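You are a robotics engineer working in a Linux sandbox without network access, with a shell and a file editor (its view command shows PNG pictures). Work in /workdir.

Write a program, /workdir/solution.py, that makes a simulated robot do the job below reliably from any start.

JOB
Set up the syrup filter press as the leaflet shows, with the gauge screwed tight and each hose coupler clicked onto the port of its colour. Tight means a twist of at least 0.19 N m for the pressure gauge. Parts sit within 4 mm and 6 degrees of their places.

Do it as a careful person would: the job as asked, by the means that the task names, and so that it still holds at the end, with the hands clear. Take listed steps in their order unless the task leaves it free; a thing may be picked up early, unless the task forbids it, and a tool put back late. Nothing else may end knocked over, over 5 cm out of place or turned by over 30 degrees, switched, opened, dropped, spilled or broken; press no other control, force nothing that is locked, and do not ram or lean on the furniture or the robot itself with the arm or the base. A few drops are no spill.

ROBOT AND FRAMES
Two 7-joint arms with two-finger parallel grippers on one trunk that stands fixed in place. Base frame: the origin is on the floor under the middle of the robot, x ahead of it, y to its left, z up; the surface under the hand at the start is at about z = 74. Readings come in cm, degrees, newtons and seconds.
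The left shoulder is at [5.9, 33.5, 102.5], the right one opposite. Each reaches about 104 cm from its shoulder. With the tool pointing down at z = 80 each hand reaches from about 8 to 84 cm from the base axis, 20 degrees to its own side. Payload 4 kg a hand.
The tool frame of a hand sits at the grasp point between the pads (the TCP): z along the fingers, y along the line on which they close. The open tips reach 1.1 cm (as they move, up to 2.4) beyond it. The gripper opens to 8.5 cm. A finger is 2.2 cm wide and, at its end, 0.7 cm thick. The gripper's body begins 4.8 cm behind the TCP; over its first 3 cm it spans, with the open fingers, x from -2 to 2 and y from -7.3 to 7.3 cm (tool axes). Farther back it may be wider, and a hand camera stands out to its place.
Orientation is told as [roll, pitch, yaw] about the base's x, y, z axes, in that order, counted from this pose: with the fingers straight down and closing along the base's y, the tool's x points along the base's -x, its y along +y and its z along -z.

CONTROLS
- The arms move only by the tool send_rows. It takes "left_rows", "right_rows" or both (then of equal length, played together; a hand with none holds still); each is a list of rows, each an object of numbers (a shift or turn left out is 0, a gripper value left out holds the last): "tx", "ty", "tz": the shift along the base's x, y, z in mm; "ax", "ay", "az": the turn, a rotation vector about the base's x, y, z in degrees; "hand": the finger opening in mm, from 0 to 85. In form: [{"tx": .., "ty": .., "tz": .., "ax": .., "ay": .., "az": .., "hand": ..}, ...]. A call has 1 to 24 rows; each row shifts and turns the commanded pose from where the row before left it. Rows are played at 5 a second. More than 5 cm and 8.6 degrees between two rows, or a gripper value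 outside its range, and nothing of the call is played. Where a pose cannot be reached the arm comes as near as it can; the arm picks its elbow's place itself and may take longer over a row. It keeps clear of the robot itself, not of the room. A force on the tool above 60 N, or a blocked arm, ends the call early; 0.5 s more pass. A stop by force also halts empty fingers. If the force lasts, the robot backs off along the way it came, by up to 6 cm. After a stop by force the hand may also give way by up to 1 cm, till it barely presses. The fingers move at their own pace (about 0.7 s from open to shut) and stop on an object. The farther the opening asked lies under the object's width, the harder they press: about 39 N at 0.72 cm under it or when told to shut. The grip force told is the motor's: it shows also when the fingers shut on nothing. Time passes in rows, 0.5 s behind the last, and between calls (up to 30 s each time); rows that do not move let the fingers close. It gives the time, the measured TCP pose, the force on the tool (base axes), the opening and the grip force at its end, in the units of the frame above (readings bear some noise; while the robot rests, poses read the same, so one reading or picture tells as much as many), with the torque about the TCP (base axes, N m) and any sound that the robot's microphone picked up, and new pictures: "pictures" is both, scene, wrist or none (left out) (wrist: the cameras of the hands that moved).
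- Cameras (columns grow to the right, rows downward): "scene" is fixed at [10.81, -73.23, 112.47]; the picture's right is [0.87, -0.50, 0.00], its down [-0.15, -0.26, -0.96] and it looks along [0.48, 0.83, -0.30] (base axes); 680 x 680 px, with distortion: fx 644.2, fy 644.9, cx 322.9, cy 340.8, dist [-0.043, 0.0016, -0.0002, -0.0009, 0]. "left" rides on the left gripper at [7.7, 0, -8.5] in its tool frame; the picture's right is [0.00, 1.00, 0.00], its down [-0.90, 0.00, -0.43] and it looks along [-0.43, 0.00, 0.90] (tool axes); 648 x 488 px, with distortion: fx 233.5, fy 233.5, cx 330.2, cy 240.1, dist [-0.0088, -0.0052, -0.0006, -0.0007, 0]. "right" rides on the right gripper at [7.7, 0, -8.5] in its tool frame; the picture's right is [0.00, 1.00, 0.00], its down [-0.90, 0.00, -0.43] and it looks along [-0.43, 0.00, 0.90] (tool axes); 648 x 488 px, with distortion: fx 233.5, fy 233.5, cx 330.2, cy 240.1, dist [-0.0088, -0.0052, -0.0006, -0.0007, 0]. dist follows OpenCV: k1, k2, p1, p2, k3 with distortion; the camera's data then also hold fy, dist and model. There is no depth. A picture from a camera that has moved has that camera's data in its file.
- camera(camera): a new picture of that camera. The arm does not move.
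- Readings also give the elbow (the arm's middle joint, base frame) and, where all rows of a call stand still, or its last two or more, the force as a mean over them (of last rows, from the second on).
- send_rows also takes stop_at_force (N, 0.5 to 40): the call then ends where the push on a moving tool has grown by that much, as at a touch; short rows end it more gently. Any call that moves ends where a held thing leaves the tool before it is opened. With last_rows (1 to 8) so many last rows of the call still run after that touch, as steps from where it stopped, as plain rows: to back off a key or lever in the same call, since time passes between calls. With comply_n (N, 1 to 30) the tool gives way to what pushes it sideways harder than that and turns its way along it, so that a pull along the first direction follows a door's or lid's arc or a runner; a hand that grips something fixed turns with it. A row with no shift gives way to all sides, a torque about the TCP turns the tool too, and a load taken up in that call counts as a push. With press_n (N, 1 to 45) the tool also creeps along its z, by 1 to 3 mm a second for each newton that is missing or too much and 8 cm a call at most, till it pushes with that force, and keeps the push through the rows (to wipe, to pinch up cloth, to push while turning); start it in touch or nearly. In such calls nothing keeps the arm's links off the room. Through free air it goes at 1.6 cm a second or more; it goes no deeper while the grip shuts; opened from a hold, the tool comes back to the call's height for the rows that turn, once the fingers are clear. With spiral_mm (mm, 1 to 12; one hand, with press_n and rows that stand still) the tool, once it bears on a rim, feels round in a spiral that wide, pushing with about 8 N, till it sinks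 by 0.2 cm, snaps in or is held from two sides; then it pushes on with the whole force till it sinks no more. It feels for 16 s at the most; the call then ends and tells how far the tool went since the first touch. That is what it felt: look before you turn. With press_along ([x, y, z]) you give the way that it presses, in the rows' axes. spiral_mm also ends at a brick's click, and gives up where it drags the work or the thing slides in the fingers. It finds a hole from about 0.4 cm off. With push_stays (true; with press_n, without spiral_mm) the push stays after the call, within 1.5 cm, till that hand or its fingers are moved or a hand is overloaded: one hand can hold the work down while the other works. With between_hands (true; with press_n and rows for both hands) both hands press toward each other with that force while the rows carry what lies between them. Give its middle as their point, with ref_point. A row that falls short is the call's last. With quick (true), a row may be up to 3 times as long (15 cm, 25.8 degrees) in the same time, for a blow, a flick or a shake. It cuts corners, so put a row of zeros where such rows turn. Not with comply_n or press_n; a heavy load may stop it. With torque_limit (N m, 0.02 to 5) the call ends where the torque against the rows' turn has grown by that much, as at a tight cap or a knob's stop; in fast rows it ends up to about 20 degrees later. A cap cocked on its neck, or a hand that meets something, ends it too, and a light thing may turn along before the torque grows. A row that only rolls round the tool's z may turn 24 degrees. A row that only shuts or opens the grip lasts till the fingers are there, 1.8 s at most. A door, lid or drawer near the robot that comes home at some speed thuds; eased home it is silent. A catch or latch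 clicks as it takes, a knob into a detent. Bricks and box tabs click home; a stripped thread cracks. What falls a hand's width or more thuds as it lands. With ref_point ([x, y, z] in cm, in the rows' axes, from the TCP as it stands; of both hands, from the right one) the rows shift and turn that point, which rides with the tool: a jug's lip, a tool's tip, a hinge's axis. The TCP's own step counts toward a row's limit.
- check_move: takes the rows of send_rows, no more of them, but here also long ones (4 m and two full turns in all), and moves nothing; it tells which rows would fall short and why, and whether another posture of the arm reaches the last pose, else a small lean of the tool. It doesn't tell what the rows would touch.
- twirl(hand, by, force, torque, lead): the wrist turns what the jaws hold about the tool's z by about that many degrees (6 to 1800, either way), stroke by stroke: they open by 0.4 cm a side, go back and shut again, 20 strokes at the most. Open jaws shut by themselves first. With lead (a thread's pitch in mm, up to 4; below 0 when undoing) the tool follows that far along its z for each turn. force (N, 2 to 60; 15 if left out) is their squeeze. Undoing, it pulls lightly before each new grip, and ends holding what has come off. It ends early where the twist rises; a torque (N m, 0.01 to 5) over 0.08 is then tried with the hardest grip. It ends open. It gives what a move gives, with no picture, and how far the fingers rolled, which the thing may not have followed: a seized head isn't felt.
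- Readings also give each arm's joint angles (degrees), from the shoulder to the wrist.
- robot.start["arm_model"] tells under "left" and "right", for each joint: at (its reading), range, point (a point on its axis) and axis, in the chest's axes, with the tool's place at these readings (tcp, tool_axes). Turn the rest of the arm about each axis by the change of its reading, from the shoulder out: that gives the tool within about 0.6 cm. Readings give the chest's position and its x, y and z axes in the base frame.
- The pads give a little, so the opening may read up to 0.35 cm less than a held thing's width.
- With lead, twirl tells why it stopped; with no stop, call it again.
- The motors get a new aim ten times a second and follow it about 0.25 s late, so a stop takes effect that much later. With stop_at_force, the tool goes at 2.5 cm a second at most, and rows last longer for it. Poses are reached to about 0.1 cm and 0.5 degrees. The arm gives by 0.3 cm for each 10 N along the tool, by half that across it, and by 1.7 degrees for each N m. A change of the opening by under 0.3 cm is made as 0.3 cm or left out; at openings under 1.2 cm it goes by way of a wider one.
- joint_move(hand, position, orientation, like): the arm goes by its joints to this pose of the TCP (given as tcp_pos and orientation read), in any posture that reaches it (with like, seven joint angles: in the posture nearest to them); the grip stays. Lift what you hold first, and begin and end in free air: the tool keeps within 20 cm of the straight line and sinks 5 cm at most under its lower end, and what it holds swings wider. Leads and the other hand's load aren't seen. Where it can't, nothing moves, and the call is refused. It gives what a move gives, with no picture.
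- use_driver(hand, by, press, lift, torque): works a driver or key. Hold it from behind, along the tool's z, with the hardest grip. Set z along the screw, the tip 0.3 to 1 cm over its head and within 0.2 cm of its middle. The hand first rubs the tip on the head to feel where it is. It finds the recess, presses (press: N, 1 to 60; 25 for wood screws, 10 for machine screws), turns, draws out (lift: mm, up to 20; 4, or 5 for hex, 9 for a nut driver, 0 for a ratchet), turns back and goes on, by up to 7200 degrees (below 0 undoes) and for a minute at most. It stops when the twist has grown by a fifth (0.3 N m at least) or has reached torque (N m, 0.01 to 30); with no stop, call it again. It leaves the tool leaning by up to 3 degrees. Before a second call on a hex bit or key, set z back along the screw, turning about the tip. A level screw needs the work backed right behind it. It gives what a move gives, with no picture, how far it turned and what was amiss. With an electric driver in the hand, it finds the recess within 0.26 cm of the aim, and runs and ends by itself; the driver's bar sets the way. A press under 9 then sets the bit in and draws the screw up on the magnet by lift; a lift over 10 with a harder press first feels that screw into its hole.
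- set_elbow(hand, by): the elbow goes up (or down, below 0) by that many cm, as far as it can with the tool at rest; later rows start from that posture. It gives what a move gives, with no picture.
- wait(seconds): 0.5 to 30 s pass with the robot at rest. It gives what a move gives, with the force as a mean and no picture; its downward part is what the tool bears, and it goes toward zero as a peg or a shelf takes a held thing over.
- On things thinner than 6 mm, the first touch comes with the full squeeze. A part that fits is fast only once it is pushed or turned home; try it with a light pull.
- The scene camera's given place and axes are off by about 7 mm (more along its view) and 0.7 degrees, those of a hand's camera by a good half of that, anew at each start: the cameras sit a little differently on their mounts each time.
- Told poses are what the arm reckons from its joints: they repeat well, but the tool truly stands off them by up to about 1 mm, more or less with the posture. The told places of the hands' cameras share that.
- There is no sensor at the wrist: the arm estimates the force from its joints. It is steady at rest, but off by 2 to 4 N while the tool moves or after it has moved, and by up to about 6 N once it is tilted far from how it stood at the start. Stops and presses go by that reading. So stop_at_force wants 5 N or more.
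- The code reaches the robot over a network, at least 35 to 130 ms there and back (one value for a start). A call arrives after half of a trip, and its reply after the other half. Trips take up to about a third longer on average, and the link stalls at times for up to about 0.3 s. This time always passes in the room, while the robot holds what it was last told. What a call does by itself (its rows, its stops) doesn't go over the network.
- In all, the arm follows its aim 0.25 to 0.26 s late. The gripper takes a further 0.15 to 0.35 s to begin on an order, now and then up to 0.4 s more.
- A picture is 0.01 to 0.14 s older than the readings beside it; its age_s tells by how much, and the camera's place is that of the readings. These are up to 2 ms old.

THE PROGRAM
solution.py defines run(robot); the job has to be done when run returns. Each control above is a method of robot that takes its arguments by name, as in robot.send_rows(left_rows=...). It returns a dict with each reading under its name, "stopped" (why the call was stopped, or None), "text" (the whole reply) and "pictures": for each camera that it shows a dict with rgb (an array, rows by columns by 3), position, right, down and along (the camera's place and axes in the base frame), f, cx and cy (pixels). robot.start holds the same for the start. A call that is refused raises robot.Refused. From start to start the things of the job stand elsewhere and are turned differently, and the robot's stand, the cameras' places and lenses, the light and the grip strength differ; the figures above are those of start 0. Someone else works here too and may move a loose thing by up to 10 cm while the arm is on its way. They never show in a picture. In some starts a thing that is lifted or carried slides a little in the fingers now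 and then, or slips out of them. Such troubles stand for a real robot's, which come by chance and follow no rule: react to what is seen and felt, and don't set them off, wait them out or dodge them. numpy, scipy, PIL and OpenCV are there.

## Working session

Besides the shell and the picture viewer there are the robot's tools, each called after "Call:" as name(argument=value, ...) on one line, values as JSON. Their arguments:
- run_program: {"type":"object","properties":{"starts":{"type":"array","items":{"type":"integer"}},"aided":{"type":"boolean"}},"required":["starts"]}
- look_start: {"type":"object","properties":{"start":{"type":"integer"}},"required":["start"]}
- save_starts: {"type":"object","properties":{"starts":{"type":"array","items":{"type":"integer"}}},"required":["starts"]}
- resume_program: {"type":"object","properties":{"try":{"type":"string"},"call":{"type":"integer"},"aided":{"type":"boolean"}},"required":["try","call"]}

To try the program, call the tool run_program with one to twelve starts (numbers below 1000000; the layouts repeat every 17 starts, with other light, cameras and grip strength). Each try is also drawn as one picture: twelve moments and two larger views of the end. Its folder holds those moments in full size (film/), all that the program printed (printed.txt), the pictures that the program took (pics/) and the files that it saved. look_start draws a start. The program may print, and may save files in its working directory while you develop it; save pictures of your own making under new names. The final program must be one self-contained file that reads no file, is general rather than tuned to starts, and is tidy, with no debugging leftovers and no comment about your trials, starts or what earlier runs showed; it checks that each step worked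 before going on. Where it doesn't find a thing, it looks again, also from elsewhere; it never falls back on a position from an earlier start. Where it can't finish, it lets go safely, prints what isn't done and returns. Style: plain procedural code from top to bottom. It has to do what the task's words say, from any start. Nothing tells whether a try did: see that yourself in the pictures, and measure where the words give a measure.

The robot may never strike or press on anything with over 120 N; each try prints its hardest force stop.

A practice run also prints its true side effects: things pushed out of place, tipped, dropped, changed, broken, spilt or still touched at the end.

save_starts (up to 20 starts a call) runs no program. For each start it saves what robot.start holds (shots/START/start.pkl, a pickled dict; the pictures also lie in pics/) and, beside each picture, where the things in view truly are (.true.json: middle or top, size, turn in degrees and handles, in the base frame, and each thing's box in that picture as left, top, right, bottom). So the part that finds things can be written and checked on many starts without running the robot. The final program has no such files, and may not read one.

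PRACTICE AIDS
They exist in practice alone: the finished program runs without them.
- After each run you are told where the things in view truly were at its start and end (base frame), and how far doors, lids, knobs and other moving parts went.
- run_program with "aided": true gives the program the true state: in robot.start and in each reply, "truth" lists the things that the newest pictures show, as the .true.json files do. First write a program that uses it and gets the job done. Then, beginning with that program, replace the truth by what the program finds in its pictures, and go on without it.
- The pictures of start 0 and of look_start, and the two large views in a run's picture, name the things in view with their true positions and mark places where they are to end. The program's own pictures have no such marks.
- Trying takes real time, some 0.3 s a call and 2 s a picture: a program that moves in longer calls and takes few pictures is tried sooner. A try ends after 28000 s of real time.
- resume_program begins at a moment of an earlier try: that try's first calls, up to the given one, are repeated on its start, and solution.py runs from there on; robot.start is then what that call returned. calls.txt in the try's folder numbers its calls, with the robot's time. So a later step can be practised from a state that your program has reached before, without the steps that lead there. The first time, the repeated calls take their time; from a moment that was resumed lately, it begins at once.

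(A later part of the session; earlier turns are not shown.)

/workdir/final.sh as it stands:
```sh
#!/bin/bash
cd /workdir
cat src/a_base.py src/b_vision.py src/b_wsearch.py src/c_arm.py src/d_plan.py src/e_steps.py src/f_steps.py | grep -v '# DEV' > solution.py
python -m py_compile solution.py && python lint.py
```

View /workdir/tmp/sheet_033_start118.png

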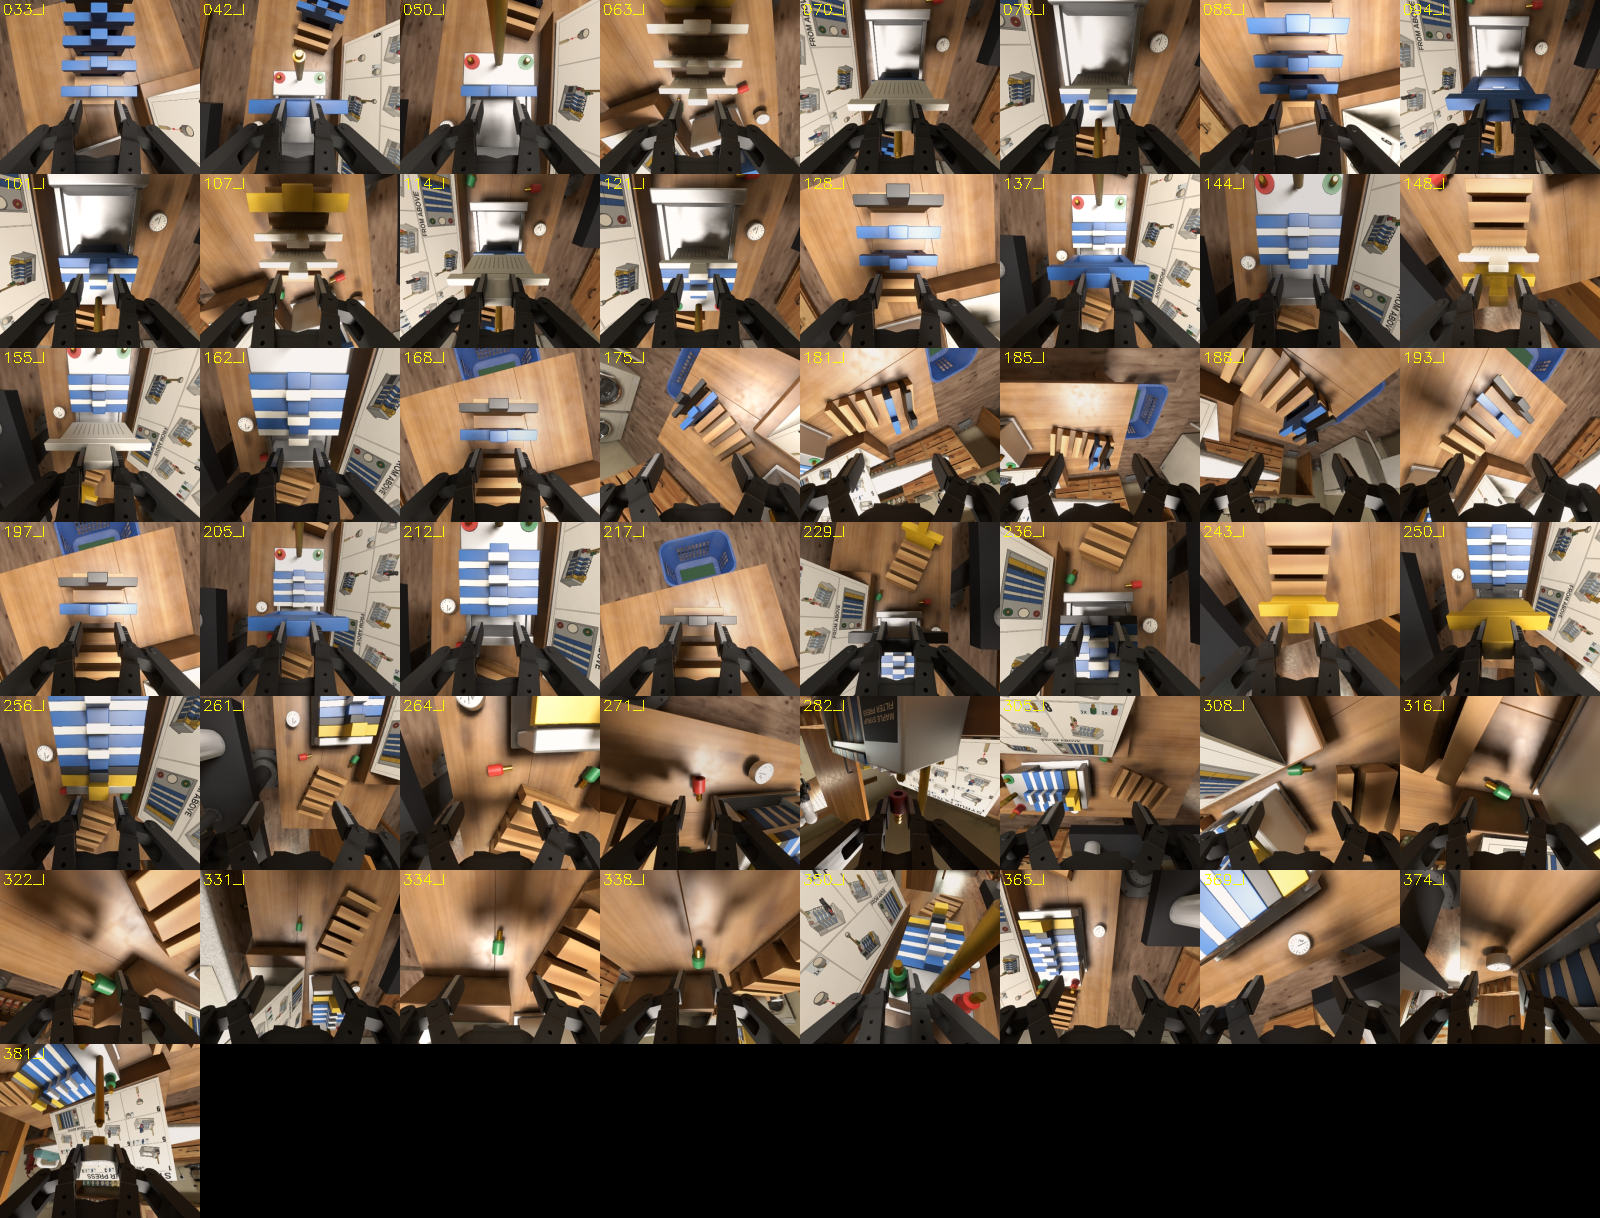

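View /workdir/tmp/sheet_033_start123.png

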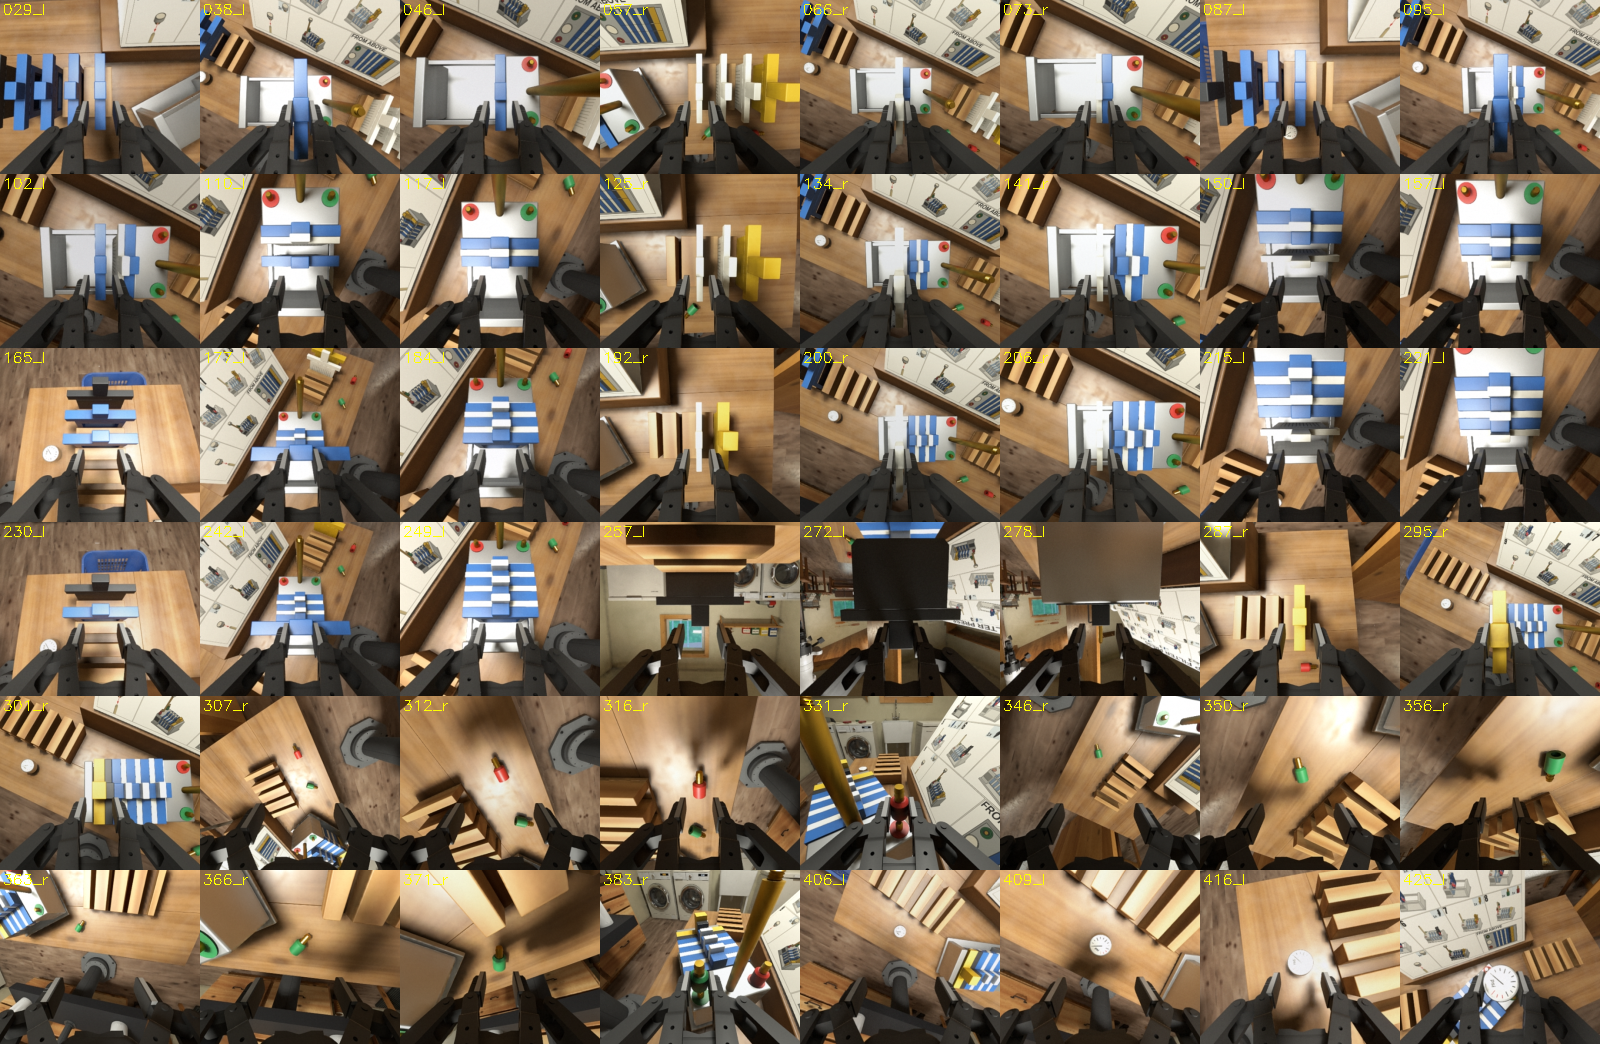

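```bash
cd /workdir && python - <<'E'
import glob,cv2,numpy as np,os
rows=[]
for r in (48,83,117,124,125):
    fs=sorted(f for f in glob.glob(f'runs/033_start{r}/pics/*.png') if '000_' not in f)[31:]
    ims=[]
    for f in fs:
        im=cv2.resize(cv2.imread(f)[40:440,100:560],(190,165),interpolation=cv2.INTER_AREA)
        cv2.putText(im,f'{r}:'+os.path.basename(f)[:5],(2,14),0,.5,(0,255,255),1); ims.append(im)
    while len(ims)%10: ims.append(0*ims[0])
    rows+=[np.hstack(ims[i:i+10]) for i in range(0,len(ims),10)]
cv2.imwrite('tmp/sheetA.png',np.vstack(rows[:4]));cv2.imwrite('tmp/sheetB.png',np.vstack(rows[4:]))
E
```

```text
(no output)
```

View /workdir/tmp/sheetA.png

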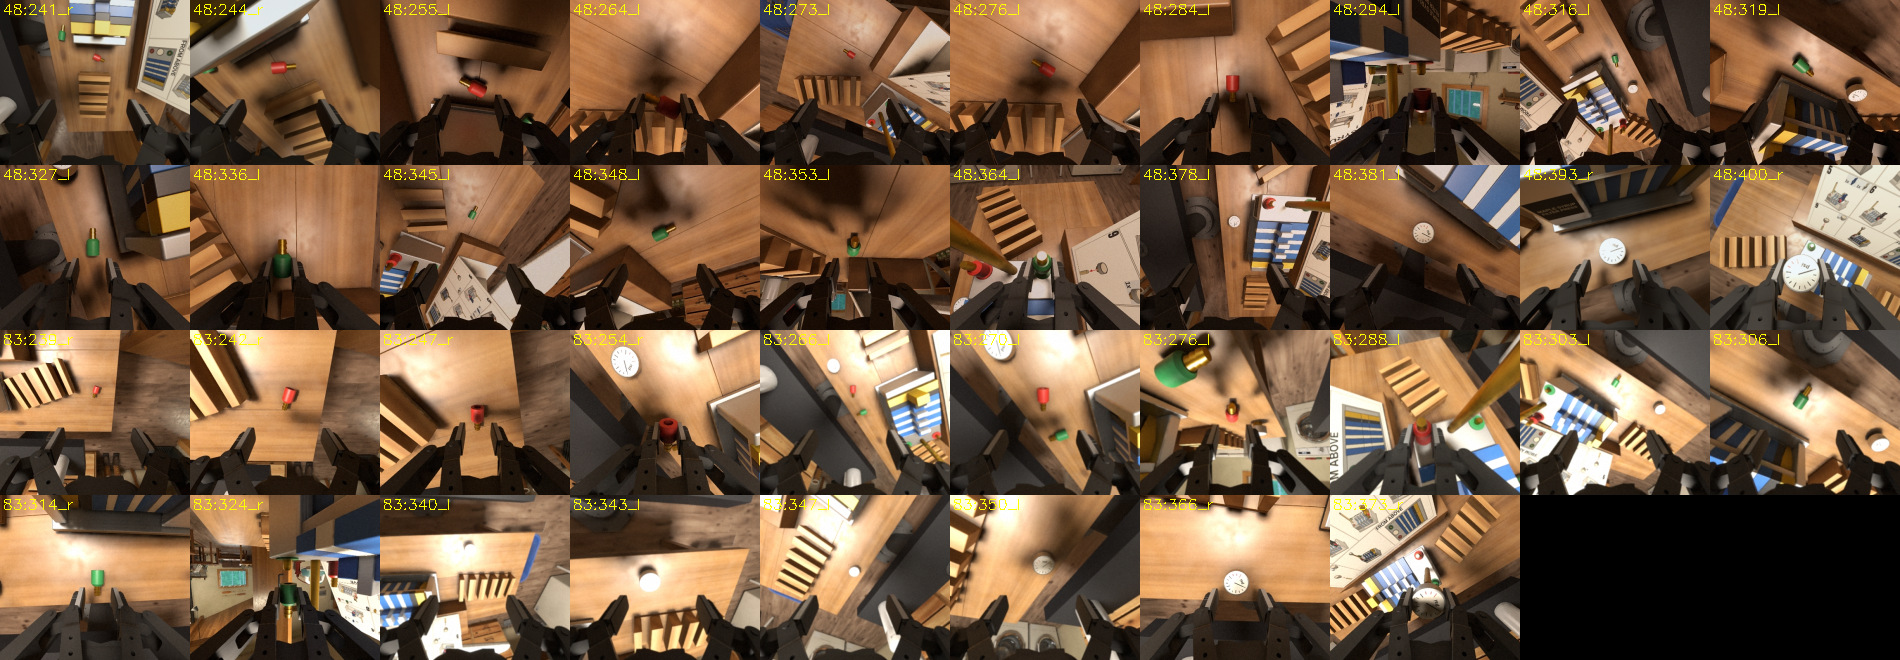

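View /workdir/tmp/sheetB.png

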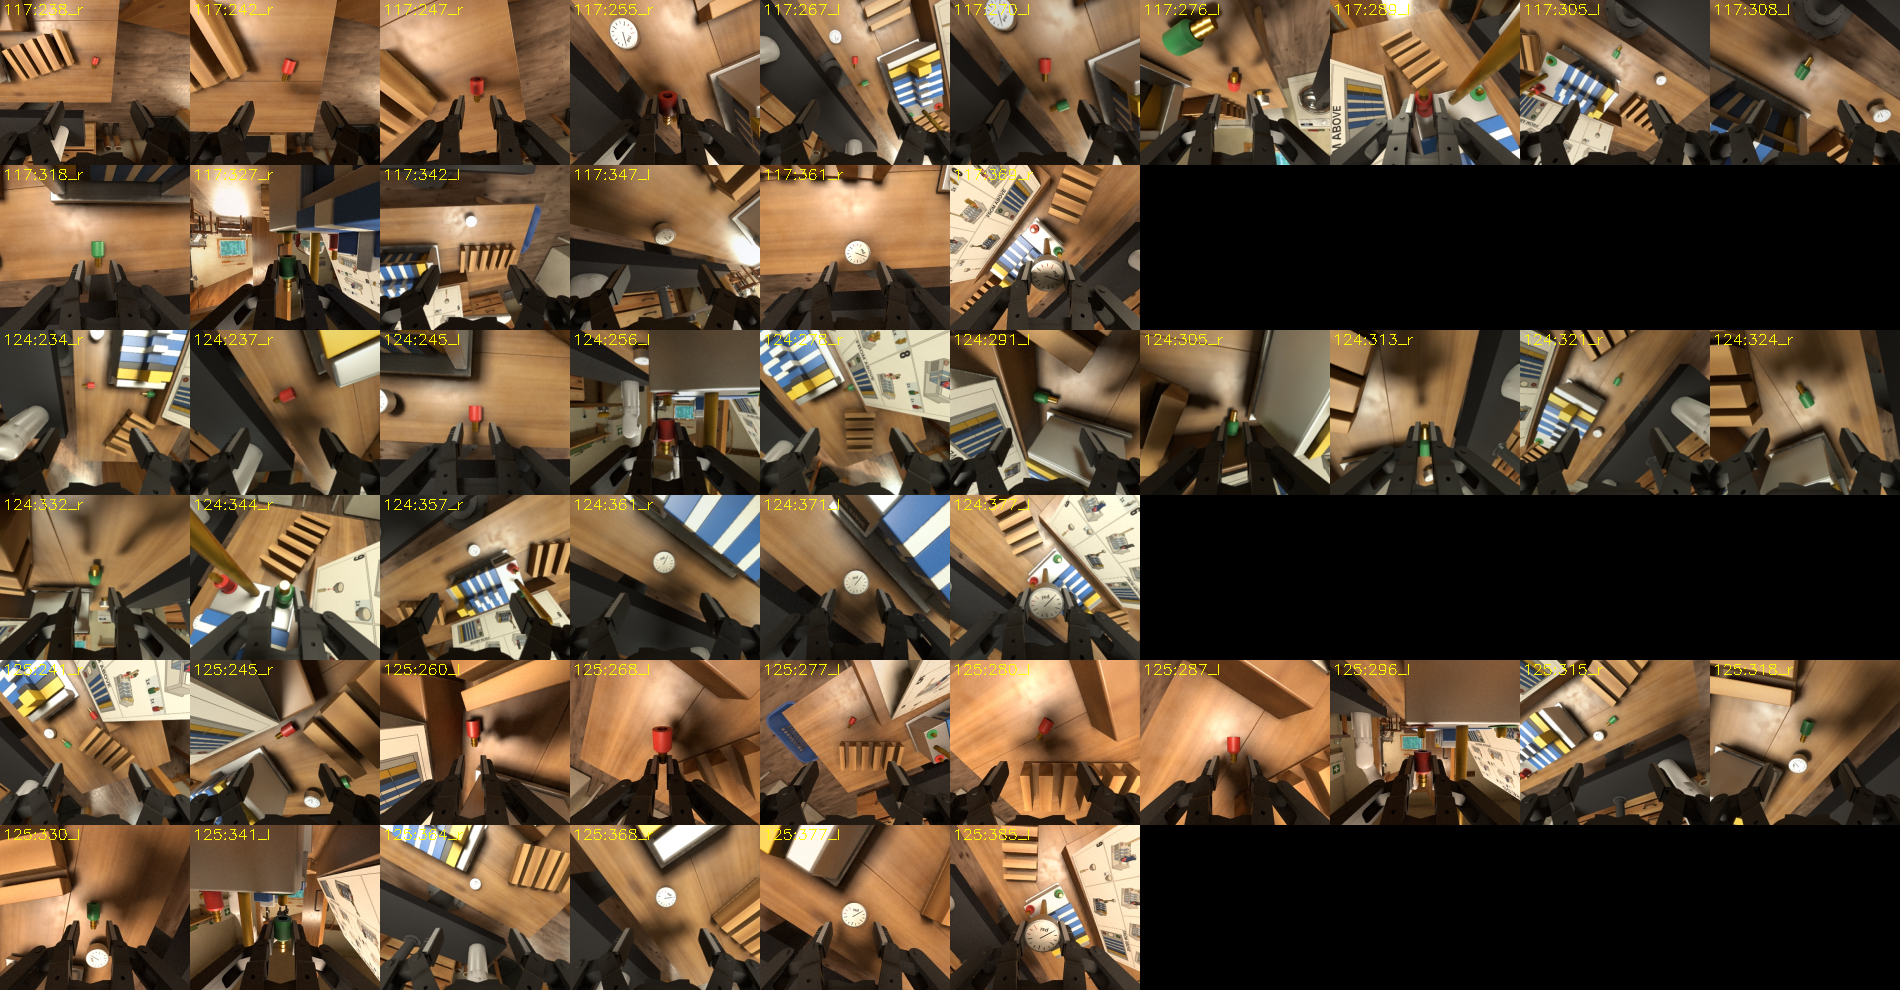

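```bash
cd /workdir && cp solution.py tmp/final_033.py && python - <<'E'
import glob,os
for r,p in ((118,'168'),(123,'356')):
    pics=sorted(os.path.basename(f) for f in glob.glob(f'runs/033_start{r}/pics/*.png') if '000_' not in f)
    calls=[l.split() for l in open(f'runs/033_start{r}/calls.txt')]
    cams=[c for c in calls if c[-1]=='camera']
    n=int(cams[[x[:3] for x in pics].index(p)][0])
    print(r,len(pics),len(cams)); [print('  ',*c) for c in calls[n-1:n+9]]
E
```

```text
118 53 53
   137 294.8 s camera
   138 297.7 s send_rows
   139 299.6 s send_rows
   140 301.1 s send_rows
   141 301.3 s check_move
   142 303.7 s send_rows
   143 305.8 s send_rows
   144 305.9 s camera
   145 306.2 s check_move
   146 308.6 s send_rows
123 52 52
   310 602.9 s camera
   311 603.1 s check_move
   312 605.5 s send_rows
   313 608.3 s send_rows
   314 609.7 s send_rows
   315 611.0 s set_elbow
   316 612.8 s send_rows
   317 612.9 s camera
   318 613.3 s check_move
   319 616.5 s send_rows
```

```bash
cd /workdir && cat > solution.py <<'E'
def run(robot):
    print(robot.start["stopped"], "|", robot.start.get("heard"), "|", robot.start["left_grip_width"], robot.start["left_tcp_pos"])
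E
```

```text
(no output)
```

Call:
resume_program(try="033_start118", call=140)

```text
start 118: the program ran to its end; ended at 301 s after 0 calls; force stops 0; side effects: none; picture: runs/034_start118/film.png
truly, at the start (base frame, cm): filter press stand middle [49.0, 45.7, 87.5], turned -87.0 degrees; filter frame middle [56.3, 85.8, 80.6], turned -106.0 degrees; waffle plate middle [48.8, 20.3, 81.3], turned -112.0 degrees; filter frame middle [54.9, 81.0, 80.6], turned -106.0 degrees; waffle plate middle [46.9, 15.6, 81.3], turned -112.0 degrees; filter frame middle [53.6, 76.2, 80.6], turned -106.0 degrees; waffle plate middle [45.1, 11.0, 81.3], turned -112.0 degrees; filter frame middle [52.2, 71.4, 80.6], turned -106.0 degrees; end plate middle [57.7, 90.6, 81.3], turned -106.0 degrees; closing wedge middle [43.2, 6.3, 82.0], turned -112.0 degrees; pressure gauge middle [35.4, 40.2, 75.5], turned 42.0 degrees; hose coupler middle [39.7, 28.6, 75.1], turned 9.0 degrees; hose coupler middle [57.7, 26.8, 75.1], turned -113.0 degrees; press leaflet middle [70.3, 46.2, 95.3], turned -92.0 degrees; slotted holder middle [46.0, 13.3, 76.5], turned -112.0 degrees; slotted holder middle [54.9, 81.0, 76.5], turned -106.0 degrees
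truly, at the end (base frame, cm): filter press stand middle [49.0, 45.7, 87.5], turned -87.0 degrees; filter frame middle [56.4, 85.8, 80.6], turned -106.0 degrees; waffle plate middle [48.8, 48.8, 82.5], turned -87.0 degrees; filter frame middle [49.1, 43.9, 81.8], turned -87.0 degrees; waffle plate middle [49.0, 45.5, 82.5], turned -87.0 degrees; filter frame middle [48.9, 47.1, 81.8], turned 93.0 degrees; waffle plate middle [49.2, 42.3, 82.5], turned -87.0 degrees; filter frame middle [48.8, 50.4, 81.8], turned -87.0 degrees; end plate middle [57.7, 90.6, 81.3], turned -106.0 degrees; closing wedge middle [43.2, 6.3, 82.0], turned -112.0 degrees; pressure gauge middle [35.4, 40.2, 75.5], turned 42.0 degrees; hose coupler middle [39.7, 28.6, 75.1], turned 9.0 degrees; hose coupler middle [57.7, 26.8, 75.1], turned -113.0 degrees; slotted holder middle [54.9, 81.0, 76.5], turned -106.0 degrees; press leaflet middle [70.3, 46.2, 95.3], turned -92.0 degrees
stopped in row 6 (left hand): the held thing left the tool; the commanded pose is now the measured one | None | 0.0 [56.06, 84.72, 91.8]
```

```bash
cd /workdir && ./final.sh && md5sum solution.py && cmp solution.py runs/033_start48/solution.py && echo restored
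```

```text
unused globals ['run']
attrs never read []
S read never set set() S set never read set()
dups []
2210 lines; prints:
   2209 print("Not done: " + ", ".join(to_do) if to_do else "The press is set up.")
28d0dd79416297f0fdad0f9f376b468d  solution.py
restored
```

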